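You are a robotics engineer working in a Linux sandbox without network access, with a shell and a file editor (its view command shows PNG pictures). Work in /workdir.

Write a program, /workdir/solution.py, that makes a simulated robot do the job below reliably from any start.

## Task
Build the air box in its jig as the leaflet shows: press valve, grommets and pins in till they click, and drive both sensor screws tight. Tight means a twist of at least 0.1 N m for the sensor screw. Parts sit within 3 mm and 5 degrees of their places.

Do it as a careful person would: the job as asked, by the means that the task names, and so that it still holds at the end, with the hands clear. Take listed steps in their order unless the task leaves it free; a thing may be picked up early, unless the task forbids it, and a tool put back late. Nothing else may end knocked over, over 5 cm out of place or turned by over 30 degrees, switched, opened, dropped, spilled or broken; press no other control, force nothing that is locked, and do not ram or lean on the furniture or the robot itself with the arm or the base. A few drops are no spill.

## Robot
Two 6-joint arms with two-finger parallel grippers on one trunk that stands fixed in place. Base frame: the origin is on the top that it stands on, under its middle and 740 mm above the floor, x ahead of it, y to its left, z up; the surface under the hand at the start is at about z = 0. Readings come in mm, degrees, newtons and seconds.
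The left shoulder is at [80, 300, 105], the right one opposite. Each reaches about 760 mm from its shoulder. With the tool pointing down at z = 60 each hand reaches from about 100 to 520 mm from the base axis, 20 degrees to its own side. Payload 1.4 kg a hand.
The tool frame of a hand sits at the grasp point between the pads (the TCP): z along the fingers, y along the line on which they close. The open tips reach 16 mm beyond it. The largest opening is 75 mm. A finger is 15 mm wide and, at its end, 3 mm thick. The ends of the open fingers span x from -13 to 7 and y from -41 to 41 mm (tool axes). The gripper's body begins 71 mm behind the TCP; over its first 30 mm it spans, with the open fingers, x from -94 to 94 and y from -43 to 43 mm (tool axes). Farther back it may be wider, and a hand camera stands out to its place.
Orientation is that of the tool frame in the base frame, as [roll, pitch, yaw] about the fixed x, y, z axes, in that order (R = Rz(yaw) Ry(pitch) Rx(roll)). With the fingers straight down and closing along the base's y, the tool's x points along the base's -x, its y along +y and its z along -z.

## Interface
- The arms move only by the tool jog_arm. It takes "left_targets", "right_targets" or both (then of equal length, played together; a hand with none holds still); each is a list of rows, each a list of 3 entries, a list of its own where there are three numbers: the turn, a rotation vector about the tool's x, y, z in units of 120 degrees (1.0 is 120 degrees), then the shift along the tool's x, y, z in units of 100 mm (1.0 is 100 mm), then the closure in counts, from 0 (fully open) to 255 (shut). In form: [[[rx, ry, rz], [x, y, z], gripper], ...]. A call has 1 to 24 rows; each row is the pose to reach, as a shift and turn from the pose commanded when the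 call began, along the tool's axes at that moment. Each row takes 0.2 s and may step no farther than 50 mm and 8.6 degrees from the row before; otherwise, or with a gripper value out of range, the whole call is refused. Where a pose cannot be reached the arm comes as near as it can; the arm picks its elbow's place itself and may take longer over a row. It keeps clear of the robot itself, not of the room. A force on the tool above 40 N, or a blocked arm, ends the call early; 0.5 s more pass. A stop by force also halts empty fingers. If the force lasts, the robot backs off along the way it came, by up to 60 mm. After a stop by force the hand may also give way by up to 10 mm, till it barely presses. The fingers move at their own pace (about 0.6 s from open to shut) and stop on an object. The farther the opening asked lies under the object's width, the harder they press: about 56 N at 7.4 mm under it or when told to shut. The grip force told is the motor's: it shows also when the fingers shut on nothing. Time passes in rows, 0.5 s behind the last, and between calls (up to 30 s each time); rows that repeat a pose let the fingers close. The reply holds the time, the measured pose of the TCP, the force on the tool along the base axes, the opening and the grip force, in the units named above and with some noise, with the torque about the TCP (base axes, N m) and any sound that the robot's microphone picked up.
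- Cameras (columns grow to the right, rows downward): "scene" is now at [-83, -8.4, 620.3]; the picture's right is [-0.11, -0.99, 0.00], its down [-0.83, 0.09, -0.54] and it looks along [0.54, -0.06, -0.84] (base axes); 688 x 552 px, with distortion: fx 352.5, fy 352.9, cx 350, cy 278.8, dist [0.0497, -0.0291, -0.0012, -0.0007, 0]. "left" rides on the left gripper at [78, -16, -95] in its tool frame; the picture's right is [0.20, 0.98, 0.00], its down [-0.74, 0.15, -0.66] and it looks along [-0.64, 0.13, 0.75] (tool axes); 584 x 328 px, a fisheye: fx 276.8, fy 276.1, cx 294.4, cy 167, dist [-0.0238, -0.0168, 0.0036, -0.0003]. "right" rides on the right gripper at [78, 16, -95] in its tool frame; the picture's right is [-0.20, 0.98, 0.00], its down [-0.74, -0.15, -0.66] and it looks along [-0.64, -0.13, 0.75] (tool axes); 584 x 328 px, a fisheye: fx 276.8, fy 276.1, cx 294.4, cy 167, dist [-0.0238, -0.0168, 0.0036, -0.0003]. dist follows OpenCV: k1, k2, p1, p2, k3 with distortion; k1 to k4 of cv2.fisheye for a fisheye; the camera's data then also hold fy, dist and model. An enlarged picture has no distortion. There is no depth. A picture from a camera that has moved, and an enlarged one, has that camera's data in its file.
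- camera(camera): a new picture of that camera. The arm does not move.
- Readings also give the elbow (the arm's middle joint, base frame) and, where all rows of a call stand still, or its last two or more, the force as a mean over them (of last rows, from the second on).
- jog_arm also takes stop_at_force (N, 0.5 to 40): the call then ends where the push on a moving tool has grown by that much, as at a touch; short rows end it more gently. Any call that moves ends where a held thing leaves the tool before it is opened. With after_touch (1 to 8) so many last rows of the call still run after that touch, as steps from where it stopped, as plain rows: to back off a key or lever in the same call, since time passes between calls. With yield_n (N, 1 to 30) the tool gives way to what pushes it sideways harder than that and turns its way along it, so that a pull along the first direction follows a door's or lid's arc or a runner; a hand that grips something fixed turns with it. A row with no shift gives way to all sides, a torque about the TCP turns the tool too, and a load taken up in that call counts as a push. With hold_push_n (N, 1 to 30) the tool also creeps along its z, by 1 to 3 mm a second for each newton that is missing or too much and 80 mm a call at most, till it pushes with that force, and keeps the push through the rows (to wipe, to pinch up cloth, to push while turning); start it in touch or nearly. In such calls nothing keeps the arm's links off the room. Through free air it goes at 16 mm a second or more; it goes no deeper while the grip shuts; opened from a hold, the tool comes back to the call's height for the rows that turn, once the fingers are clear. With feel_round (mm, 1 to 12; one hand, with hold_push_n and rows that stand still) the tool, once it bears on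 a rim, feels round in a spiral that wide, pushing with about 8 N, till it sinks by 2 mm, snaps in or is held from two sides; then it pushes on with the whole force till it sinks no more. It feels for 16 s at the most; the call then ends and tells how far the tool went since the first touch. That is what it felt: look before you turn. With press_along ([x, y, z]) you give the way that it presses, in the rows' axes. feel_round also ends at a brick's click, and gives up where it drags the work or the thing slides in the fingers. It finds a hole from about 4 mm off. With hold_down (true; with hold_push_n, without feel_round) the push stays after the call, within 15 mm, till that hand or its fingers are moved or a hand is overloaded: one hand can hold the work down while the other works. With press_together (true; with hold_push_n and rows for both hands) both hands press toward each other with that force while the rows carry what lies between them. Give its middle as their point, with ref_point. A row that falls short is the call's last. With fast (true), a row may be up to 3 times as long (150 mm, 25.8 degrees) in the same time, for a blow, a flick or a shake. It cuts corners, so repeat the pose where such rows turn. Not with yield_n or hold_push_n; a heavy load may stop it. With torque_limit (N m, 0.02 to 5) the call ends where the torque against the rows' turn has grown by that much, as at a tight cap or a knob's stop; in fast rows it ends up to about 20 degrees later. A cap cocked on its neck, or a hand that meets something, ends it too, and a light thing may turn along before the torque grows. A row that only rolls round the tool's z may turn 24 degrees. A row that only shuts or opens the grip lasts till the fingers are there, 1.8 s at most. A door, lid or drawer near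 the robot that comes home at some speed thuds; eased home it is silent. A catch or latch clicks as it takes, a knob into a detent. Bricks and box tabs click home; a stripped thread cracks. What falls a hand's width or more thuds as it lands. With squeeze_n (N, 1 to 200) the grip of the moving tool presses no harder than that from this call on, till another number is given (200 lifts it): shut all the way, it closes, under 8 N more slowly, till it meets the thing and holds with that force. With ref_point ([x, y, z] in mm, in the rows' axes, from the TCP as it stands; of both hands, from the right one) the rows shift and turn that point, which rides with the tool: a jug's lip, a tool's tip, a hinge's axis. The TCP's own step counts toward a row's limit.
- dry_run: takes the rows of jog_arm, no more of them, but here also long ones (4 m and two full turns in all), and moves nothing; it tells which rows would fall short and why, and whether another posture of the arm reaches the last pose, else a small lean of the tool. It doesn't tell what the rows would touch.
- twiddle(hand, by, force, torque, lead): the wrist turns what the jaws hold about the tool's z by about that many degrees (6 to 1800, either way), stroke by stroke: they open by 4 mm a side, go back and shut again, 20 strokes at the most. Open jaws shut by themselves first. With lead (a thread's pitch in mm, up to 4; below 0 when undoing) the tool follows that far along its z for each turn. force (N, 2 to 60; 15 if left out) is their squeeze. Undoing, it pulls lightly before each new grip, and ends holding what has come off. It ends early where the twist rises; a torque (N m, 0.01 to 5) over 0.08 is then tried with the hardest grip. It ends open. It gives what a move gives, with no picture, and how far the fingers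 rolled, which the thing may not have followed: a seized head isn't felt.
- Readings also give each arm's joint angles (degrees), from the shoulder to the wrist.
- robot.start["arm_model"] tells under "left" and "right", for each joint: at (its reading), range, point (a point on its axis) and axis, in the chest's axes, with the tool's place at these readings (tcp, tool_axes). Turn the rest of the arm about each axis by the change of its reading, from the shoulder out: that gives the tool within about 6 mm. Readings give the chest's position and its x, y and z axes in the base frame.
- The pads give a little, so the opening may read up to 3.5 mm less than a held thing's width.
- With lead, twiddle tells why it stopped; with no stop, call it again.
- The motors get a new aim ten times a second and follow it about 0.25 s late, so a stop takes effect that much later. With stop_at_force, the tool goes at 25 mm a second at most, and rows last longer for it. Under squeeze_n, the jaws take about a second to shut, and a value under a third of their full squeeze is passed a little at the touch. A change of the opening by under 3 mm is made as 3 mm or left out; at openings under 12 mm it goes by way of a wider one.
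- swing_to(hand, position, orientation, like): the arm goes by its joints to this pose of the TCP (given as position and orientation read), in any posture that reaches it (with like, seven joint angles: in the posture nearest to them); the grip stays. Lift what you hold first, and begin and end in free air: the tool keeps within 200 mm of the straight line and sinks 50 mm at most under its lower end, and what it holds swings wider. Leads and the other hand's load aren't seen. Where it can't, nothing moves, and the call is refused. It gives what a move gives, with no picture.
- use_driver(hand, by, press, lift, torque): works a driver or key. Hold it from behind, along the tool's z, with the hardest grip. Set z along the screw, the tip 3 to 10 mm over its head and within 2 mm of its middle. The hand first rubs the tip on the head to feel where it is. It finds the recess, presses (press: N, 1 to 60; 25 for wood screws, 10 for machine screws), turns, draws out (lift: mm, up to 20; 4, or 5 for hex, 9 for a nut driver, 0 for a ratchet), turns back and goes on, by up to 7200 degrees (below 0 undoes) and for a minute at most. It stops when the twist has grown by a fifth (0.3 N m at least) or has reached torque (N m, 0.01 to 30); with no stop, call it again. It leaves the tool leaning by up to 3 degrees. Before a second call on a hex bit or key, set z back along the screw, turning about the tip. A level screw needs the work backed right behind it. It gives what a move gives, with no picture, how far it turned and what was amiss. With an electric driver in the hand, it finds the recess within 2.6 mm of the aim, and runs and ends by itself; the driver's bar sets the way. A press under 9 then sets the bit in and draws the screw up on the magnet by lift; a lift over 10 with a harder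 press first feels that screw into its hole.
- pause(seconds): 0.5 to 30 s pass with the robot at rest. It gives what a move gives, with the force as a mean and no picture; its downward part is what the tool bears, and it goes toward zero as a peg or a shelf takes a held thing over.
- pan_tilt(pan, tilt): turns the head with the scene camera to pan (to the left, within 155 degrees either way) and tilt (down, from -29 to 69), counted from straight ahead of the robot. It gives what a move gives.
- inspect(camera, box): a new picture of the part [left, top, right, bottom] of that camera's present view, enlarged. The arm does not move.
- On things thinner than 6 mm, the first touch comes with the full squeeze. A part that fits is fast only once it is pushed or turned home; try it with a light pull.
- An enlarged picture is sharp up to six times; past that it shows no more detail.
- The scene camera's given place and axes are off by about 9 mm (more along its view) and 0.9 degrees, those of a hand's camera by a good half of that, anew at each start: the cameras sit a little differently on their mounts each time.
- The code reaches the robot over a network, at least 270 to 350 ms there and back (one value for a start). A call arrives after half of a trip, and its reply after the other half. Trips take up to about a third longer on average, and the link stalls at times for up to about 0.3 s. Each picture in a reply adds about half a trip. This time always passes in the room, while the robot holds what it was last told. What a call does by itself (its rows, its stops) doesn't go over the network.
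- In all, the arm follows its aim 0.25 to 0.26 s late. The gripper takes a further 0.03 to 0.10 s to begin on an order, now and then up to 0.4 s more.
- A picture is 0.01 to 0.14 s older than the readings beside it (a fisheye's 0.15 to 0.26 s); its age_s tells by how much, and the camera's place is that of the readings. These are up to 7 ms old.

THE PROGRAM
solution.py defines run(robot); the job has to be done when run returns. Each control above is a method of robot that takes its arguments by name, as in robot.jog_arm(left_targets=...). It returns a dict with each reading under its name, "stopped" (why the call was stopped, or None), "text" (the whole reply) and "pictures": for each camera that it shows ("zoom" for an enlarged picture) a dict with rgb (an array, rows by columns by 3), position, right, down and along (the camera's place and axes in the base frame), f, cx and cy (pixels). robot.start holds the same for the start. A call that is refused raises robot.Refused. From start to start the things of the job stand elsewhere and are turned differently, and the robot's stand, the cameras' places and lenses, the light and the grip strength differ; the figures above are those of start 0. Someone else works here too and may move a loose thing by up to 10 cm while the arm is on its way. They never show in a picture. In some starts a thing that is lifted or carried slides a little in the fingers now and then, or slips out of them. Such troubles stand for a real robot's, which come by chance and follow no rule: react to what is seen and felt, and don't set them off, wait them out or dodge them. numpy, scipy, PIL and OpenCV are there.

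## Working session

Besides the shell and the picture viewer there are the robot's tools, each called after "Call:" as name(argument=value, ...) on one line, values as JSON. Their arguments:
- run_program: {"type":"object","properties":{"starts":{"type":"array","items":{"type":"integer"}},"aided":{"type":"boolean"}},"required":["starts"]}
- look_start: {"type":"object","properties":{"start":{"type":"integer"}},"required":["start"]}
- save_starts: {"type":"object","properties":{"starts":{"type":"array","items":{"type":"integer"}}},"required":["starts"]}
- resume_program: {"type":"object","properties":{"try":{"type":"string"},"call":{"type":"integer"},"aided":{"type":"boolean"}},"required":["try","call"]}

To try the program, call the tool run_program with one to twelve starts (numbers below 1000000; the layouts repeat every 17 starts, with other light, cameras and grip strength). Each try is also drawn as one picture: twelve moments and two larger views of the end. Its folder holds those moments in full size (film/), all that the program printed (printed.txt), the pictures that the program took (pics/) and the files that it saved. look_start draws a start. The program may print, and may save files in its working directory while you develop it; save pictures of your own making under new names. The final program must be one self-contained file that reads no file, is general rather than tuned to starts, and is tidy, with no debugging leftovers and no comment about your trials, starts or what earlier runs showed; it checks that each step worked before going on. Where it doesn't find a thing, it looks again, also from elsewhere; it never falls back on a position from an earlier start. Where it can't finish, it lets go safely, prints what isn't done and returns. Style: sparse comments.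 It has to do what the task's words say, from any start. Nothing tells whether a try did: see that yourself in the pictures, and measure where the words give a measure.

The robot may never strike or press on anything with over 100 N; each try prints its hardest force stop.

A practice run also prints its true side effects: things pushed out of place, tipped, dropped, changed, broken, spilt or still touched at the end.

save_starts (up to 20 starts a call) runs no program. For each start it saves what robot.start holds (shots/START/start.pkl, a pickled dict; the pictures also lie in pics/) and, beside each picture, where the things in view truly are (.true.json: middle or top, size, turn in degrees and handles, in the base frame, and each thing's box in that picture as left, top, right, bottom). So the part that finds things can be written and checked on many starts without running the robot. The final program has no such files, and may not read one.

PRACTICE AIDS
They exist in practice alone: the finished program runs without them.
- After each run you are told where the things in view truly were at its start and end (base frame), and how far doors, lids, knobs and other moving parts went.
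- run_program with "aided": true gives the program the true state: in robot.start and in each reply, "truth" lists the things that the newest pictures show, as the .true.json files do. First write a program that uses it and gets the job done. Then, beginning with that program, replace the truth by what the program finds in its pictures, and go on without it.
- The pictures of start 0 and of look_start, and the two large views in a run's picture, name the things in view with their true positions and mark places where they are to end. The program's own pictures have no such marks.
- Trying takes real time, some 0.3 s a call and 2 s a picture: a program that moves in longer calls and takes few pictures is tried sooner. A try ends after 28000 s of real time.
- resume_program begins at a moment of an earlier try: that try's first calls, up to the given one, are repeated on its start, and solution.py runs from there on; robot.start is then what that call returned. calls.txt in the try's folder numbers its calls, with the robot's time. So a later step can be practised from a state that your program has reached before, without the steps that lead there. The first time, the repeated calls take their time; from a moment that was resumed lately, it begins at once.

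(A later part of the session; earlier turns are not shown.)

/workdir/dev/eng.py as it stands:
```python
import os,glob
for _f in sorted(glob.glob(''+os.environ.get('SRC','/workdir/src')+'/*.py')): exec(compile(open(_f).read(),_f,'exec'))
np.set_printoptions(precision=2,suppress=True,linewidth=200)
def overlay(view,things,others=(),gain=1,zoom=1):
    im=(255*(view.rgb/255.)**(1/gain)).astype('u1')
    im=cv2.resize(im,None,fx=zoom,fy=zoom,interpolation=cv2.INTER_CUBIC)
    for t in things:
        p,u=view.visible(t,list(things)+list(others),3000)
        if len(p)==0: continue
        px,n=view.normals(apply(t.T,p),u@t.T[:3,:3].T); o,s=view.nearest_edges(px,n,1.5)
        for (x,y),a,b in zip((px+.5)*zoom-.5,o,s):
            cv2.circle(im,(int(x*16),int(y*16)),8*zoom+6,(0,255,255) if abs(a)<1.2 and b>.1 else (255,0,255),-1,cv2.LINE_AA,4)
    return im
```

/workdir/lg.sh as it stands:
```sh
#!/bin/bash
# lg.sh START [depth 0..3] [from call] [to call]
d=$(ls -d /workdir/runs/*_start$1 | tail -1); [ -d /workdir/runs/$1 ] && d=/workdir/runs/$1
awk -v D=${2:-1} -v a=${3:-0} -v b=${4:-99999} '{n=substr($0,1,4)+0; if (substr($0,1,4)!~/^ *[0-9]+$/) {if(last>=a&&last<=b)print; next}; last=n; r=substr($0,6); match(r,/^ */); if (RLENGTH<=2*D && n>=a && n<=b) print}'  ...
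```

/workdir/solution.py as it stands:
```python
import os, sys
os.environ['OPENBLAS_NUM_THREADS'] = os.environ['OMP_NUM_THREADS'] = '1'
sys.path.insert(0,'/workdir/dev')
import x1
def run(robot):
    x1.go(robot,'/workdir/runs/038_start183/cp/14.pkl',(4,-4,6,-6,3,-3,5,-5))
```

```bash
cd /workdir; CW=125 ./lg.sh 172 3 1013 1028 2>/dev/null| grep -v locate;  CW=125 ./lg.sh 172 1 1090 2>/dev/null| grep -E "turn_screw|STEP|!!" | tail -14; for s in 173 175 176 178 179 181 185; do echo "== $s"; awk '/STEP 15/,0' runs/038_start$s/log.txt | awk '/turn_screw [lr]/{printf "%s h%.1f w%s t%s l%s:",substr($3,1,1),$5,$9,$13,$15; n=0;m=0;st=0} / stroke w/{n++; if($4<7||$4>11.5)m++; if($NF=="None")st++} /turn_screw ->/{printf "%d/%dm/%ds%s  ",n,m,st,($4=="True"?"*":"")} /STEP 1[67]/{print $6,$7,$8,$9,$10}'; done
```

```text
1013 gauge screw True [-0.0 0.0 -6.4 -0.2 -0.5 0.0] sup 0.80 T-e [-1.8 2.7 0.5] tilt 0/1
1013 turn_screw right h 0 turn 500 window 68 push 5 tilt 0 lean 0
1018 settle 0.47
1020 back w 16.10 M 0.08 err [0.4 0.4 0.7] tip [-10.5 1.7 4.5] F [5.2 -0.6 3.4] (139, -144) True
1021 back w 16.10 M -0.03 err [-0.2 0.7 3.4] tip [-9.5 -4.4 5.2] F [4.2 0.1 2.5] (139, -144) True
1022 stroke w 0.00 M 0.07 err [1.5 0.0 1.5] tip [-2.4 -0.3 3.2] F [5.1 -0.6 3.8] (139, -144) True
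1023 back w 16.10 M -0.04 err [-0.4 1.1 3.0] tip [-9.8 -4.8 3.4] F [3.7 0.0 2.5] (139, -144) True
1024 stroke w 0.00 M 0.09 err [3.5 2.2 3.3] tip [-4.4 1.6 3.4] F [5.5 -0.1 3.8] (139, -144) True
1025 back w 16.10 M -0.03 err [-0.5 0.7 3.3] tip [-8.9 -4.8 3.0] F [3.4 -0.1 1.8] (139, -144) True
1026 stroke w 0.00 M 0.07 err [3.1 2.3 3.9] tip [-3.7 1.4 3.2] F [5.4 0.6 4.5] (139, -144) True
1028 turn_screw -> False
1093 turn_screw right h 0 turn 500 window 68 push 5 tilt 0 lean 0
1109 turn_screw -> False
1113 turn_screw right h 0 turn 500 window 68 push 5 tilt 0 lean 0
1136 turn_screw -> True
1140 STEP 17 end robot 2793s real 5825s cpu 253s
== 173
l h5.7 w52 t0 l0:16/0m/0s  l h3.2 w68 t0 l3:13/0m/0s  l h0.9 w60 t0 l0:11/0m/0s*  screw robot 1664s real 2832s
l h5.6 w68 t0 l0:12/0m/0s  l h3.5 w68 t0 l0:14/0m/0s  l h0.8 w68 t0 l0:12/3m/1s  l h0.0 w68 t0 l0:13/2m/1s  l h0.0 w68 t0 l0:6/2m/0s*  2234s real 4276s cpu 216s
== 175
l h5.8 w48 t0 l5:17/0m/0s  l h3.7 w48 t0 l3:22/0m/0s  l h0.8 w36 t0 l0:17/1m/0s*  screw robot 2200s real 3865s
l h5.9 w68 t0 l0:12/0m/0s  l h3.5 w68 t0 l0:15/0m/0s  l h0.8 w68 t0 l0:9/0m/0s*  2591s real 4621s cpu 257s
== 176
l h5.8 w56 t0 l5:15/0m/0s  l h3.4 w56 t0 l5:17/0m/0s  l h0.9 w44 t0 l5:19/0m/0s  l h0.0 w44 t0 l0:9/1m/0s*  screw robot 1966s real 3284s
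l h5.9 w68 t0 l0:12/0m/0s  l h3.5 w68 t0 l0:14/0m/0s  l h0.9 w68 t0 l0:12/3m/1s*  2357s real 4270s cpu 225s
== 178
l h6.0 w28 t0 l5:29/0m/0s  l h3.7 w36 t2 l6:29/0m/0s  l h0.7 w32 t0 l5:15/1m/1s*  screw robot 2434s real 3796s
l h5.6 w68 t0 l-8:12/0m/0s  l h3.6 w68 t0 l-8:15/0m/0s  l h0.7 w68 t0 l-8:9/1m/1s*  2819s real 4741s cpu 337s
== 179
r h5.8 w52 t0 l0:16/0m/0s  r h3.5 w60 t0 l-3:16/0m/0s  r h0.9 w52 t0 l0:17/2m/1s  r h0.0 w48 t0 l0:12/3m/1s  r h0.0 w44 t0 l0:6/1m/0s*  screw robot 2377s real 3846s
r h5.8 w68 t0 l0:12/0m/0s  r h3.5 w68 t0 l0:15/1m/0s  r h0.9 w68 t0 l0:11/1m/0s*  2768s real 4763s cpu 281s
== 181
r h5.8 w64 t0 l0:13/0m/0s  r h3.8 w52 t0 l-3:21/3m/0s  r h1.2 w44 t0 l0:21/1m/0s*  screw robot 2524s real 4010s
r h6.0 w68 t0 l0:12/0m/0s  r h3.5 w68 t0 l0:15/0m/0s  r h0.8 w68 t0 l0:10/2m/0s*  2921s real 4812s cpu 287s
== 185
r h5.7 w40 t7 l-8:20/0m/0s  r h3.5 w44 t8 l-8:23/0m/0s  r h0.7 w32 t4 l-5:14/0m/0s*  screw robot 2160s real 3169s
r h5.9 w68 t2 l-2:12/0m/0s  r h3.7 w68 t2 l-2:16/1m/0s  r h0.9 w68 t2 l-2:12/4m/1s  r h0.0 w68 t2 l-2:6/2m/0s*  2652s real 4151s cpu 283s
```

```bash
cd /workdir; ls; wc -l src/*.py dev/h.py dev/eng.py dev/lay.py; cat mk.sh
```

```text
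dev
lg.sh
mk.sh
mont.py
mos
ov.sh
pics
runs
shots
sl.sh
solution.py
src
src_bak11
src_bak12
start0
tr.py
   104 src/a_geom.py
   145 src/b_shape.py
   183 src/c_models.py
   246 src/d_vision.py
   354 src/e_arm.py
   384 src/f_plan.py
   312 src/g_find.py
   608 src/h_hands.py
   320 src/i_job.py
   179 dev/h.py
    13 dev/eng.py
    23 dev/lay.py
  2871 total
#!/bin/bash
# mk.sh [RUN STEP [LAST]] : writes the dev solution.py; prints the call to resume at
cd /workdir
if [ -n "$1" ] && [ "$1" != - ]; then d=$(ls -d runs/$(printf %03d $((10#$1)))_*); cp="'/workdir/$d/cp/$2.pkl'"; echo $d; grep "STEP $2 " $d/log.txt; else cp=None; fi
cat > solution.py <<F
import os, sys
os.environ['OPENBLAS_NUM_THREADS'] = os.environ['OMP_NUM_THREADS'] = '1'
sys.path.insert(0, '/workdir/dev')
import h
def run(robot):
    h.main(robot, $cp, ${3:-99})
F
```

```bash
cd /workdir; cat src/h_hands.py
```

```text
# ---------------------------------------------------------------- seeing and moving with a hand

SURE = spread((.3, .3, .2, .1, .1, .1))


class Lost(Setback):
    """A part is not where it was thought to be."""

    def __init__(self, part):
        super().__init__(f'the {part.kind} is not where it was')
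        self.part = part


class Cramped(Setback):
    """There is no room for the hand."""


class Hunch:
    """What a held part may be off by against its seat, most of all along the camera's ray, as weighted samples."""

    def __init__(self, seat, ray, doubt, chance):
        doubt = doubt * chance.choice((1, 2), (3000, 1), p=(.8, .2))
        self.errors = doubt * (chance.normal(0, .8, (3000, 3)) + chance.normal(0, 1.8, (3000, 1)) * ray)
        self.seat, self.weights = seat, np.full(3000, 1 / 3000)

    def best_aim(self):
        """The shift that is likeliest to find the seat, and how unsure its height is."""
        hits = distance.cdist(self.errors[:500, :2], self.errors[:, :2]) < self.seat.mouth - .3
        shares = hits[np.argmax(hits @ self.weights)] * self.weights
        error = np.average(self.errors, 0, shares)
        return -error, math.sqrt(np.average((self.errors[:, 2] - error[2]) ** 2, 0, shares))

    def enters(self, off):
        return .01 + .9 * expit((self.seat.mouth - norm((self.errors + off)[:, :2], axis=1)) / .3)

    def weigh(self, likelihoods):
        total = self.weights @ likelihoods
        self.weights = self.weights * likelihoods / total
        return total

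    def felt(self, off, stop):
        """Takes in where the part came to rest; gives the chance that it is in its seat, no higher than stop."""
        heights, depth = self.errors[:, 2] + off[2], self.seat.depth

        def anywhere(low, high):
            return expit((heights - low) * 2) * expit((high - heights) * 2) / (high - low)

        inside = self.enters(off) * anywhere(-2, stop)
        caught = .3 * np.exp(-.6 * (heights - depth) ** 2) + .3 * anywhere(stop, depth + 2) + 3e-4
        return self.weights @ inside / self.weigh(inside + (1 - .9 * self.enters(off)) * caught)


class Hand(Arm):
    """An arm that knows the bench."""

    def __init__(self, robot, name, bench):
        super().__init__(robot, name)
        self.bench, self.is_parked, self.grey = bench, False, np.zeros(3)
        self.handicap = {kind: np.zeros(len(grips.poses)) for kind, grips in GRIPS.items()}
        self.grip = self.taken = self.grip_width = self.source = None
        self.chance = np.random.default_rng(1)

    def call(self, control, **arguments):
        try:
            super().call(control, **arguments)
        except Stopped as stop:
            if self.held and 'left the tool' in str(stop):
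                self.lose()
            raise

    def lose(self):
        part, self.held = self.held, None
        raise Lost(part)

    def around(self):
        """All that may hide something from the camera."""
        if self.held:
            self.held.T = self.T @ self.grip
        return self.bench.things + [Thing(fingers_shape(self.width), self.T)]

    def load(self):
        if self.held:
            shape = self.held.shape
            return apply(self.grip, shape.points[::1 + len(shape.points) // 150])

    def high(self, azimuth):
        """A posture above all things, as near to this azimuth as the pole allows."""
        return np.array([self.side * max(self.side * azimuth, -40), -5, 85, 65, 0, 0.])

    def travel(self, goal, opening=None, then=()):
        """Goes to these readings along a way that is clear, provided that the postures then are allowed as well."""
        if np.isnan([goal, *then]).any():
            raise Setback('out of reach')
        if self.is_parked:
            self.is_parked = False
            self.play([self.high(self.q[0]), self.high(goal[0])])
        widest = max(self.width, opening or 0)
        chain = route(self, self.q, goal, self.bench.ground(self.held), widest, self.load())
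        if chain is None:
            raise Setback('no clear way')
        pace = 26 if self.held and self.held.kind in LARGE else 38

        def eased(length):
            t = np.linspace(0, 1, math.ceil(length / pace + 2.5) + 1)[1:]
            ramp = min(.5, 2.5 / len(t))
            return length * np.interp(t, *zip(*[(u, np.clip(u, 0, ramp) ** 2 / (2 * ramp) + np.clip(u - ramp, 0, None)
                                                 - np.clip(u - 1 + ramp, 0, None) ** 2 / (2 * ramp))
                                                for u in np.linspace(0, 1, 50)])) / (1 - ramp)

        path = resample(chain, eased)[0]
        self.check(np.array([*path[::-1 - len(path) // 12][::-1], *then]), widest)
        self.steer(path, rest=3, opening=opening)

    def rise(self, height):
        self.steer(climb(self, self.q, np.linspace(0, height, 5)[1:])[1:])

    def park(self):
        """Swings the arm out of the head's view."""
        if not self.held and self.squeeze > 5 and self.width > 3:
            self.let_go()
        if not self.is_parked:
            try:
                self.travel(self.high(self.q[0]))
            except Setback:
                self.rise(80)
            self.play([self.high(self.q[0]), self.high(145 * self.side), np.array([145 * self.side, 25, 60, 85, 0, 0])])
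            self.is_parked = True

    def find_eye(self, views):
        """Where the camera sits on the hand, from how the open fingers show in it."""
        fingers = Thing(fingers_shape(self.width), inv(self.eye))
        fingers.cov = spread((8, 8, 12, .7, .7, .7))
        for view in views:
            view.T = pose()
        if len(views) == 1:
            starts = []
            for depth in range(-20, 21, 4):
                fingers.T = shifted(inv(self.given_eye), inv(self.given_eye)[:3, 3] * depth / 125)
                points, tangents = views[0].visible(fingers, (), 200)
                shifts = np.c_[grid(16, 1.), np.zeros(len(grid(16, 1.)))]
                scores = views[0].scores(apply(fingers.T, points), tangents @ fingers.T[:3, :3].T, shifts, 3)
                starts.append((scores.max(), shifted(fingers.T, shifts[scores.argmax()])))
            fit_best(views[0], fingers, (), [T for _, T in sorted(starts, key=lambda s: -s[0])[:4]])
        fingers.T = pose(fingers.T[:3, 3], inv(self.given_eye)[:3, :3])
        refine([(view, fingers) for view in views], [fingers], (), (3, 2, 1.5, 1, 1))
        self.eye = inv(fingers.T)
        return views[-1].support(fingers)[0]

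    def landmarks(self, view, others, unsure=()):
        return [t for t in self.bench.all(*PLATES, *LARGE) + [t for t in self.bench.fitted if t.kind == 'sensor']
                if t is not self.held and t not in unsure and len(view.visible(t, others)[0]) > 30]

    def lock_on(self, view, others, unsure):
        """Brings the camera near to its true pose, from several starts unless one of them fits well."""
        start, results = view.T, []
        view.cov = view.cov + spread((1.5, 1.5, 1.5, .25, .25, .25))
        doubt = math.sqrt(np.linalg.eigvalsh(view.cov[3:, 3:]).max())
        for k, view.T in enumerate([start] + scattered(start, .6 * view.cov, 8)):
            marks = self.landmarks(view, others, unsure)
            if marks:
                if k:
                    aim_view(view, marks, others, 4 * doubt + .5, np.linspace(-2, 2, 5) * min(doubt, 2.5))
                refine([(view, t) for t in marks], [view], others, (8, 5, 5, 3, 3, 1.5)[2 * (doubt < .7):] + (1.5,), [start])
                scores = np.array([view.support(t, others, 1.5 + (doubt > .7)) for t in marks])
                results.append((np.average(scores[:, 0], weights=scores[:, 1] + 1) + .02 * (k == 0), view.T))
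            if not results or max(r[0] for r in results) > (.65 if k > 1 else .72 if k else .85):
                break
        view.T = max(results, key=lambda r: r[0])[1] if results else start

    def locate(self, view, others, unsure=()):
        """Fits the camera and the large things in view to one another; gives those that were seen."""
        view.T, view.cov, _ = self.camera()
        prior = view.T
        self.lock_on(view, others, unsure)
        if self.calibrated:
            self.P[self.LOCAL, self.LOCAL] += np.diag(between(prior, view.T) ** 2) / 2
        view.cov, marks = self.camera()[1], self.landmarks(view, others, unsure)
        while marks:
            free = [view] + marks
            before = [x.T for x in free]
            cov = refine([(view, t) for t in marks], free, others, means=[prior] + before[1:])
            seen = [t for t in marks if view.support(t, others)[0] > .45]
            if len(seen) == len(marks):
                self.learn(view.T, cov[:6, :6])
                for k, t in enumerate(marks, 1):
                    t.cov = cov[6 * k:6 * k + 6, 6 * k:6 * k + 6] * .9 + .1 * t.cov + .3 * SURE
                break
            for x, T in zip(free, before):
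                x.T = T
            marks = seen
        view.T = self.camera()[0]
        return marks

    def outlooks(self, points, farthest):
        """Postures high over the bench, and which of the points the camera would have before it in each."""
        q = self.chance.uniform((-60, -10, 60, 35, -40, -90), (100, 50, 140, 82, 40, 90), (3000, 6)) * (self.side, 1, 1, 1, 1, 1)
        q = q[self.bench.ground().clearance(self, q, OPEN, care=3) > 45]
        cameras = self.frames(q)[-1] @ self.eye
        p = (points - cameras[:, None, :3, 3]) @ cameras[:, :3, :3]
        return q, (norm(p[..., :2], axis=2) < .5 * p[..., 2]) & (p[..., 2] < farthest)

    def calibrate(self):
        """Looks at the large things from several postures, until the hand's true place is known."""
        views, good = [], 0
        q, shown = self.outlooks(np.vstack([apply(t.T, t.shape.points[::len(t.shape.points) // 40])
                                            for t in self.bench.all(*PLATES, *LARGE)]), 430)
        counts = np.sort(shown.sum(1))[::-1]
        q = q[np.argsort(-shown.sum(1))[:np.clip(np.sum(counts > .4 * counts[0]), 12, 150)]]
        for _ in range(9):
            gains = [np.linalg.slogdet(J @ self.P @ J.T + SURE)[1] for J in (self.model(x)[1] for x in q)]
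            k = np.argmax(gains - norm(q - self.q, axis=1) / 80)
            self.travel(q[k], OPEN)
            q = np.delete(q, k, 0)
            view = self.picture(self.T[:3, 3])
            if self.find_eye(views + [view]) > .5:
                views.append(view)
                good += bool(self.locate(view, self.around()))
            if good >= 4:
                self.calibrated = True
                return
        raise Setback(f'the {self.name} hand does not find itself in its pictures')

    def look(self, *unsure, near=None):
        """Fits the hand's place and its load's to a picture, and to an enlarged one of a small load or of a point."""
        view = self.picture(self.T[:3, 3])
        self.grey = grey_point(view, self.grey)
        if self.held and self.held.kind in SMALL:
            near = apply(self.T @ self.grip, self.held.shape.middle)
        if near is not None:
            self.locate(view, self.around(), unsure)
            view = self.picture(near, 45)
        if self.held:
            self.see_grip(view)
        self.locate(view, self.around(), unsure)
        return view

    def sweep(self, points):
        """Looks for the missing small parts at these points; gives the points that the hand cannot see."""
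        q, shown = self.outlooks(points, 330)
        worth = np.ones(len(points))
        while (shown @ worth).max(initial=0) > 6 and any(map(self.bench.missing, SMALL)):
            k = np.argmax(shown @ worth / (1 + norm(q - self.q, axis=1) / 300))
            self.travel(q[k], OPEN)
            view, others = self.look(), self.around()
            self.bench.find_table(from_above(view, coloured(view, 'mat', self.grey)))
            self.bench.find_small([view], self.picture, self.grey, others[-1:])
            worth[shown[k]] *= .4 * hidden(view.T[:3, 3], points[shown[k]], others)
            shown[k] = False
        return points[worth > 0]

    def see_grip(self, view):
        """Finds how the load sits between the fingers, starting from how it was taken."""
        part, others = self.held, self.around()
        if self.width < self.grip_width - 4.5:
            self.lose()
        if len(view.visible(part, others)[0]) < .6 * len(view.visible(part, others[-1:])[0]):
            return
        between_pads, part.T = self.T @ pose(PAD, rx(-90)), self.T @ self.taken
        before, lever, ray = part.T, carried(part.T[:3, 3] - apply(self.T, PAD)), unit(part.middle - view.T[:3, 3])
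        # Seen end on, a round part shows little of how it leans.
        free = .1 if part.kind in HEADS and abs(ray @ before[:3, 2]) > .9 else 1
        part.cov = lever @ spread(np.r_[1.5, .7, 1.5, free * np.array([1.5, 3, 1.5])], self.T) @ lever.T
        starts = [before] + best_of(search(view, part, others, 3, (-3 * free, 0, 3 * free), 2, between_pads), 2)
        support = near = fit_best(view, part, others, starts, .005)
        if support < .7:
            best, part.T = part.T, before
            turns = np.arange(-60, 61, 3 if part.kind in LARGE else 6) if free == 1 else [0]
            support = fit_best(view, part, others, best_of(search(view, part, others, 12, turns, 5, between_pads), 5))
            if support < near + .15:
                support, part.T = near, best
        if support > (.68 if part.kind in LARGE and support == near else .5):
            moved = part.middle - apply(before, part.shape.middle)
            slid = norm(np.r_[np.cross(ray, moved), between(before, part.T)[3:] / 2]) > 3.5
            if part.kind not in LARGE and not slid:
                # One picture tells little of how far away a small thing is.
                part.T = shifted(part.T, -.8 * (ray @ moved) * ray)
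            self.grip = inv(self.T) @ part.T
            self.taken = self.grip if slid else self.taken
        self.around()

    def see_part(self, part):
        """Finds a loose part again near where it was; tells whether it lies much as was thought."""
        view = self.look(part, near=part.middle if part.kind == 'screw' else None)
        others, large, before = self.around(), part.kind in LARGE, part.T
        part.cov = spread((3, 3, 1, .3, .3, 2) if large else (3, 3, .6, 1.5, 1.5, 8))
        upright = part.kind in HEADS and abs(part.T[2, 2]) > .95
        turns = [0] if upright else (-4, -2, 0, 2, 4) if large else range(-30, 31, 6)
        support = fit_best(view, part, others, best_of(search(view, part, others, 10, turns, 3), 3))
        if support < .8 and not large:
            rival, match = self.bench.match(view, part.kind, view.project(apply(before, part.shape.middle)),
                                            self.bench.ground(*self.bench.loose(*SMALL)), [t for t in others if t is not part])
            if rival > support + .05 and norm(match.middle - part.middle) < 60:
< truncated lines 295-345 >
...f tool_for(self, part, T, G, width, push=0., lift=30., slack=3.5, like=None):
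        """The best tool pose for holding a part by the grip G with the part at T; one much like a known one will do."""
        grips = Grips([(G, width, 0.)], GRIPS[part.kind].angles)
        tools = T @ grips.turns @ G
        changes = np.array([norm(between(self.T if like is None else like, tool)) for tool in tools])
        if like is not None and changes.min() < 7:
            return tools[changes.argmin()]
        costs = grip_costs(self, part.kind, T, self.bench.ground(part), push, lift, grips, slack)[0]
        if not np.isfinite(costs.min()):
            raise Cramped(f'no room for the hand at the {part.kind}')
        return tools[np.argmin(costs + changes * (.001 if like is None else .2))]

    def way_in(self, part, tool, width):
        """The tool's pose, shifted aside if need be, and the opening that keep the fingers farthest from a part."""
        spares = opening_for(part.kind, width) - width - np.array([0, 3.5, 7])
        gaps, tools, openings = map(np.array, zip(*[
            (gap, tool @ pose((0, side * (spare / 2 - gap), 0)), width + spare)
            for spare in spares for gap in np.linspace(spare / 2, .4, 6) for side in (1, -1)]))
        ground, q = self.bench.ground(part), self.reach(tools)
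        k = np.argmax(gaps - sum(9 * ~(ground.clearance(self, q, openings, care=care) > -3) for care in (0, -1)))
        return tools[k], openings[k]

    def pick(self, part, k, slack):
        """Takes a part up by its k-th grip, unless it turns out to lie otherwise than planned."""
        G, width = GRIPS[part.kind].poses[k], GRIPS[part.kind].widths[k]
        tool = self.tool_for(part, part.T, G, width, slack=slack)
        above = max(30, apply(part.T, part.shape.corners)[:, 2].max() + 12 - apply(tool, TIP)[:, 2].min())
        self.travel(climb(self, self.joints(tool), [above])[1], opening_for(part.kind, width), [self.joints(tool)])
        if not self.see_part(part):
            return
        tool, opening = self.way_in(part, self.tool_for(part, part.T, G, width, slack=slack, like=tool), width)
        self.line(raised(tool, above - 16), opening=opening)
        self.settle(raised(tool, above - 16), weights=np.diag([1, 1, .3, .3, .3, .3]), within=1, tries=2)
        self.line(tool, 7)
        for within in (1, 2.5):
            self.settle(tool, weights=np.diag([1, 1, 1, .3, .3, .3]), within=within, tries=2)
        off = between(inv(G), inv(self.T) @ tool @ inv(G)) * (1, 0, 1, 0, 1, 0)
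        self.shut()
        if not width - 4 < self.width < width + 3:
            self.let_go()
            raise Lost(part)
        self.held, self.grip_width, self.source = part, width, part.T
        self.grip = self.taken = nudged(inv(G), off)
        self.rise(28)
        self.look()

    def shut(self):
        """Shuts the fingers; their knock on a thin wall may stop the call."""
        try:
            self.fingers(0)
        except Stopped:
            self.fingers(0)

    def let_go(self, rise=30):
        part, self.held = self.held, None
        if part:
            part.T = self.T @ self.grip
        self.bench.jostle()
        self.open_up(max(self.width + 7, 12))
        self.rise(rise)

    def set_down(self, T):
        part = self.held
        tool = self.tool_for(part, T, inv(self.grip), self.grip_width)
        self.travel(self.joints(raised(tool, 22)), then=[self.joints(tool)])
        self.look()
        tool = self.tool_for(part, T, inv(self.grip), self.grip_width, like=tool)
        self.line(raised(tool, 5), 8)
        self.settle(raised(tool, 5), weights=np.diag([.3, .3, 1, .4, .4, .1]), within=1, tries=2)
        self.line(raised(tool, -1), 3)
        self.let_go()
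        part.T = T

    def insert(self, host, seat, goal):
        """Feels the held part into its seat, presses it as hard as the grip allows and lets go; tells whether it clicked."""
        part, place, self.sounds = self.held, inv(host.T) @ goal, ''
        tool = self.tool_for(part, goal, inv(self.grip), self.grip_width, seat.push, seat.lift)
        self.travel(self.joints(raised(tool, seat.lift)), then=[self.joints(tool)])
        for doubt in (1, 1.4, 1.8):
            for first in (True, False):
                self.look()
                tool = self.tool_for(part, host.T @ place, inv(self.grip), self.grip_width, lift=seat.depth + 3, like=tool)
                if first:
                    self.line(raised(tool, seat.depth + 7), 8)
            if self.feel_way(tool, seat, host.T[:3, 1] * (-1 if seat.at[1] > 0 else 1), doubt):
                self.let_go(min(seat.lift + 10, 30))
                return self.clicked
            self.bench.jostle()
            self.line(raised(tool, seat.depth + 9), free=False)
        raise Setback(f'the {part.kind} does not go in')

    def feel_way(self, tool, seat, inward, doubt):
        """Tries the held part at the likeliest places round the tool's pose at home; tells whether it went in.

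        Where the picture leaves its height open, a long shank first touches the face beside the hole.
        """
        tip = apply(self.grip, (0, 0, self.held.shape.corners[:, 2].min()))
        hunch = Hunch(seat, tool[:3, :3] @ unit(tip - self.eye[:3, 3]), doubt, self.chance)
        small, screw, top = seat.kind in SMALL, seat.kind == 'screw', -math.inf

        def off():
            return apply(self.T, tip) - apply(tool, tip) + .6 * UP

        for attempt in range(8):
            shift, unsure = hunch.best_aim()
            beside = not attempt and (screw or seat.kind == 'pin' and unsure > 1.2)
            aim = shifted(tool, shift + beside * 6.5 * inward)
            if seat.kind == 'housing':
                self.cant_in(aim, seat.depth)
            else:
                self.tap(aim, tip, seat.depth, unsure)
            tapped = off()
            if beside:
                self.stir(aim, tip, 1, 2.5, 0)
            for turn in range(6 * (not beside)):
                if not small and off()[2] - shift[2] < seat.depth - (4 if turn else 2):
                    with suppress(Stopped):
                        self.line(raised(aim, -1), 5, free=False)
                height = off()[2] - shift[2]
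                if not small and height < min(seat.stop, 5):
                    break
                self.stir(aim, tip, np.clip(height + 1.5, 1, 4 if screw else 7), 2.5 * small, 1.5 if seat.push else 1.1)
                now = off()[2] - shift[2]
                if self.clicked or now < min(1.2, seat.stop / 2) or now > height - 2 and (turn or seat.push or now > seat.depth - 2):
                    break
            likely = hunch.felt(off(), seat.stop)
            if seat.push and likely > .15 and not self.clicked:
                if not self.press(aim, tip, seat.push) and likely < .5:
                    return False
            top = max(top, off()[2])
            if self.clicked or likely > (.9 if seat.kind == 'sensor' else .5) and (not screw or top - off()[2] > seat.depth - .8):
                return True
            hunch.weigh(1 - .9 * np.maximum(hunch.enters(tapped), hunch.enters(shift) * (not beside)))
        return False

    @property
    def clicked(self):
        return bool(re.search('snap|click', self.sounds))

    def tap(self, tool, tip, depth, unsure):
        """Brings the held part over the mouth of its seat, and lowers it a little way in with one joint alone."""
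        kind, over = self.held.kind, 4 + 1.3 * unsure
        q = self.joints(raised(tool, depth - 1))
        rate = jacobian(self.frames(q), apply(tool, tip))[2, 1]
        above = self.model(q + (0, over / rate, 0, 0, 0, 0))[0]
        self.line(above, 4, free=self.T[2, 3] > above[2, 3] - 2)
        self.settle(above, tip, np.diag([1, 1, .25, 1, 1, 1.3] if kind in LARGE else [1, 1, .25, .2, .2, .02 if kind in HEADS else .4]),
                    .6, 4)
        sink = (apply(tool, tip)[2] + depth - 4.5 - .7 * unsure - apply(self.T, tip)[2]) / rate
        with suppress(Stopped):
            self.steer([self.q + (0, sink * k / 4, 0, 0, 0, 0) for k in (1, 2, 3, 4)], free=False)

    def cant_in(self, tool, depth):
        """Lowers a held box corner first between its stops, pushes it into that corner and levels it."""
        box = tool @ self.grip

        def canted(x, y, share=1.):
            return box @ pose(R=rot((-5 * share * y, 3 * share * x, 0))) @ inv(self.grip)

        corner = max(itertools.product((-1, 1), repeat=2),
                     key=lambda c: min(leeway(self.reach(raised(canted(*c), depth + 12))), 10) + 4 * self.chance.random())
        way = box[:3, :2] @ corner
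        above = shifted(canted(*corner), (depth + 12) * UP - 4.5 * way)
        self.line(above, 4)
        self.settle(above, self.grip[:3, 3], np.diag([1, 1, .25, 1, 1, 1.3]), 1, 3)
        push = wind_up(self.frames(self.q), way, box[:3, 3])
        with suppress(Stopped):
            self.line(raised(above, -15), 4, free=False)
            self.line(shifted(canted(*corner), (depth - 4) * UP + 2 * way), 1.5, free=False, push=push)
            self.line(shifted(tool, (depth - 9) * UP + 1.5 * way), 1, free=False, push=push)

    def stir(self, tool, tip, sink, force, sway):
        """Lowers a point of the tool and bears down on it, while a sideways force goes round to free it from edges."""
        point = apply(self.T, tip)
        start = shifted(tool, point - apply(tool, tip))
        path = [self.joints(raised(start, -sink * min(k / 8, 1))) for k in range(1, 12)]
        forces = [rz(50 * k) @ (sway * (k < 9), 0, -force) for k in range(11)]
        with suppress(Stopped):
            self.steer(path, rest=1, free=False, push=wind_up(self.frames(self.q), np.array(forces), point))

    def press(self, tool, tip, most):
        """Pushes a point of the tool down, harder and harder, until something clicks; tells whether it kept its footing."""
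        point, home = apply(self.T, tip), apply(tool, tip)
        q = self.joints(shifted(tool, point - home - np.clip(point[2] - home[2], 0, 6) * UP))
        with suppress(Stopped):
            for force in np.linspace(0, most, math.ceil(most / 7) + 1)[1:]:
                self.steer([q], rest=3, free=False, push=wind_up(self.frames(q), -force * UP, point))
                now = apply(self.T, tip)
                footing = norm((now - point)[:2]) < 9 and now[2] > home[2] - 7 - .45 * force
                if self.clicked or not footing:
                    return self.clicked or footing
        return True

    def touch_for(self, part, force):
        """The cost and the pose of the shut fingers for pressing on a part's top."""
        T = pose(apply(part.T, TOPS[part.kind]))
        costs = grip_costs(self, part.kind, T, self.bench.ground(), force, 15, TOUCHES, 2.5)
        k, s = np.unravel_index(costs.argmin(), costs.shape)
        return costs[k, s], T @ TOUCHES.turns[s] @ TOUCHES.poses[k]

    def push_down(self, part, force, high):
        """Presses a part that stands this high with the shut fingers; tells whether it clicked."""
        tool = self.touch_for(part, force)[1]
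        tip, self.sounds = apply(inv(tool) @ part.T, TOPS[part.kind]), ''
        self.travel(self.joints(raised(tool, 14)), 0, [self.joints(tool)])
        self.look()
        self.line(raised(tool, 4), 6)
        self.settle(raised(tool, 4), tip, np.diag([1, 1, .3, .1, .1, .1]), .8, 3)
        self.line(raised(tool, -2.5), 3, free=False)
        self.stir(tool, tip, 2, 4, 1.5)
        self.press(raised(tool, -high - 1), tip, force)
        self.bench.jostle()
        self.steer([self.q], rest=0, free=False)
        self.rise(25)
        return self.clicked

    def turn_screw(self, cover, hole, tools, height, turn, push, firm):
        """Turns a screw whose head is this high over the flange, stroke by stroke; tells whether its twist got firm."""
        tools, middle = inv(cover.T) @ tools, len(tools) // 2
        self.travel(climb(self, self.joints(cover.T @ tools[middle]), [height + 16])[1], ROUND_SCREW)
        self.look(near=apply(cover.T, (*hole, FLANGE)))
        tools, foot = cover.T @ tools, apply(cover.T, (*hole, FLANGE))
        self.line(raised(tools[middle], height + 7))
        self.settle(raised(tools[middle], height + 7), apply(inv(tools[middle]), foot), np.diag([1, 1, .3, .3, .3, .1]), .6, 4)
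        steps = np.linspace(0, len(tools) - 1, math.ceil(len(tools) / 1.75)).round().astype(int)
        level = np.array([self.joints(T) for T in tools[steps]])
        rates = np.array([[self.joints(shifted(T, v)) for T in tools[steps]] for v in np.eye(3)]) - level
        bear = np.array([wind_up(self.frames(q), -push * UP, foot) for q in level])
        fix, trim, idle, twists, misses = np.zeros(3), 0, None, np.zeros(5), 0
        try:
            while turn > 0 and misses < 3:
                # A sinking screw would drag the tips onto the flange; a seated one is gripped as deep as can be,
                # in short strokes that end well clear of the sensor.
                low, seated = height < 4.2, twists.max() > firm
                aim = (trim + (-.3 if seated else max(height - 1.8, 1.4))) * UP
                last = min(round(.65 * (len(steps) - 1)), 4) if seated else len(steps) - 1
                path = level + np.tensordot(aim + fix, rates, 1)
                lifted = path + (2.5 * low + 1.5 * seated) * rates[2]
                if idle is None:
                    self.steer([lifted[len(path) // 2]], free=False)
                    self.stroke(lifted[len(path) // 2:], ROUND_SCREW)
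                    idle = self.twist
                here = np.argmin(norm(path - self.q, axis=1))
                self.stroke([path[here], *lifted[:here][::-1], path[0]], ROUND_SCREW)
                fix = np.clip(fix - .5 * (apply(self.T @ inv(tools[0]), foot) - foot - aim), (-2, -2, low - 2), 2)
                if self.stroke(path[:last + 1], 0, bear[1:last + 1] * (not low)) and 7 < self.width < 11.5:
                    twists = np.r_[twists[1:], (self.twist - idle) * (height < 2)]
                    height, misses = max(0, height - STROKE_STEP * steps[last] / 360), 0
                else:
                    trim, misses = trim + (.7 if self.width > 7 else -.7), misses + 1
                turn = min(turn, 280 if seated and not height else math.inf) - STROKE_STEP * steps[last]
                if np.sum(twists > firm) == 4:
                    return True
            return False
        finally:
            self.open_up(ROUND_SCREW)
            self.rise(20)

    def stroke(self, path, opening, push=0.):
        """Sets the fingers to an opening at the first posture, then follows the rest; tells whether it got through."""
        aims = list(np.array(path[1:]) + [self.lag(way) for way in ways_along(path)] + push)
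        with suppress(Stopped):
            self.play([path[0] + self.lag(0)] * 2 + aims + aims[-1:] * 2, [min(self.opening, opening)] + [opening] * (len(aims) + 3))
            return True
```

```bash
cd /workdir; sed -n 293,347p src/h_hands.py
```

```text
                                            self.bench.ground(*self.bench.loose(*SMALL)), [t for t in others if t is not part])
            if rival > support + .05 and norm(match.middle - part.middle) < 60:
                support, part.T = rival, match.T
        if support < .5:
            part.T = before
            self.bench.mistakes.append(part.middle)
            raise Lost(part)
        if large:
            self.locate(view, others)
        return angle(part.T[:3, 2], before[:3, 2]) < 15 and norm(between(before, part.T)[:3]) < 15

    def vantage(self, part, shunned=()):
        """The cost and the readings of the best posture for seeing a part from aslant, away from the shunned places."""
        T = pose(part.middle * (1, 1, 0) + (apply(part.T, part.shape.corners)[:, 2].max() + 30) * UP)
        costs = grip_costs(self, part.kind, T, self.bench.ground(), lift=0, grips=TOUCHES)
        tools = (T @ TOUCHES.turns[None] @ TOUCHES.poses[:, None])[np.isfinite(costs)]
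        if not len(tools):
            return np.inf, None
        q, eyes = self.reach(tools), (tools @ self.eye)[:, :3, 3]
        costs = (costs[np.isfinite(costs)] / 2 + np.abs([angle(eye - part.middle, UP) - 45 for eye in eyes]) / 8
                 + norm(q - self.q, axis=1) / 150 + sum(np.maximum(90 - norm(eyes - p, axis=1), 0) / 8 for p in shunned))
        points = apply(part.T, part.shape.points[::1 + len(part.shape.points) // 60])
        points = points[points[:, 2] > part.middle[2]]
        others = [t for t in self.bench.things if t is not part]
        for k, index in enumerate(np.argsort(costs)):
            costs[index] += 8 * (hidden(eyes[index], points, others).mean() if k < 40 else 1)
        return costs.min(), q[costs.argmin()]

    def gauge(self, view, part, home, highest):
        """Fits a part that should be in its seat, be it high or leaning; tells whether it is there."""
        before, others, round_, screw = part.T, self.around(), part.kind in HEADS, part.kind == 'screw'
        part.T, part.cov = home, spread((.5, .5, 4, 1.5, 1.5, .1) if round_ else (1.5, 1.5, 3, 1.5, 1.5, 1.5))
        heights = np.r_[0:17:1.5 if round_ else 3, -1.5:-8 * screw:-1.5]
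        starts = [raised(home, height) for height in heights[heights <= highest]]
        starts += [] if round_ else best_of(search(view, part, others, 6, (-3, 0, 3), 2), 2)
        support = fit_best(view, part, others, starts, .003)
        if support < .72 and highest > 0:
            straight, found, tip = part.T, [], pose(part.shape.corners[:, 2].min() * UP)
            for way, tilt, height in itertools.product(
                    range(0, 360, 30), (10, 20, 30, 42) if screw else (10, 20) if round_ else (3, 6), (3.5, 9)):
                part.T = raised(home @ tip @ pose(R=rot(rz(way) @ (tilt, 0, 0))) @ inv(tip), height)
                found += search(view, part, others, 1.5 if round_ else 3)
            lever = carried(-tip[:3, 3])
            part.cov = lever @ spread((.7, .7, 2, 4, 4, .1) if round_ else (2, 2, 3, 4, 4, 2)) @ lever.T
            leaning = fit_best(view, part, others, best_of(found, 6))
            support, part.T = (leaning, part.T) if leaning > support + .12 else (support, straight)
        if support > .5 and (part.kind in ('housing', 'cover') or screw and part.T[2, 2] > .99
                             or self.bench.colour_share(view, part, self.grey, others) > .3):
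            return True
        part.T = before
        return False

    def tool_for(self, part, T, G, width, push=0., lift=30., slack=3.5, like=None):
        """The best tool pose for holding a part by the grip G with the part at T; one much like a known one will do."""
        grips = Grips([(G, width, 0.)], GRIPS[part.kind].angles)
```

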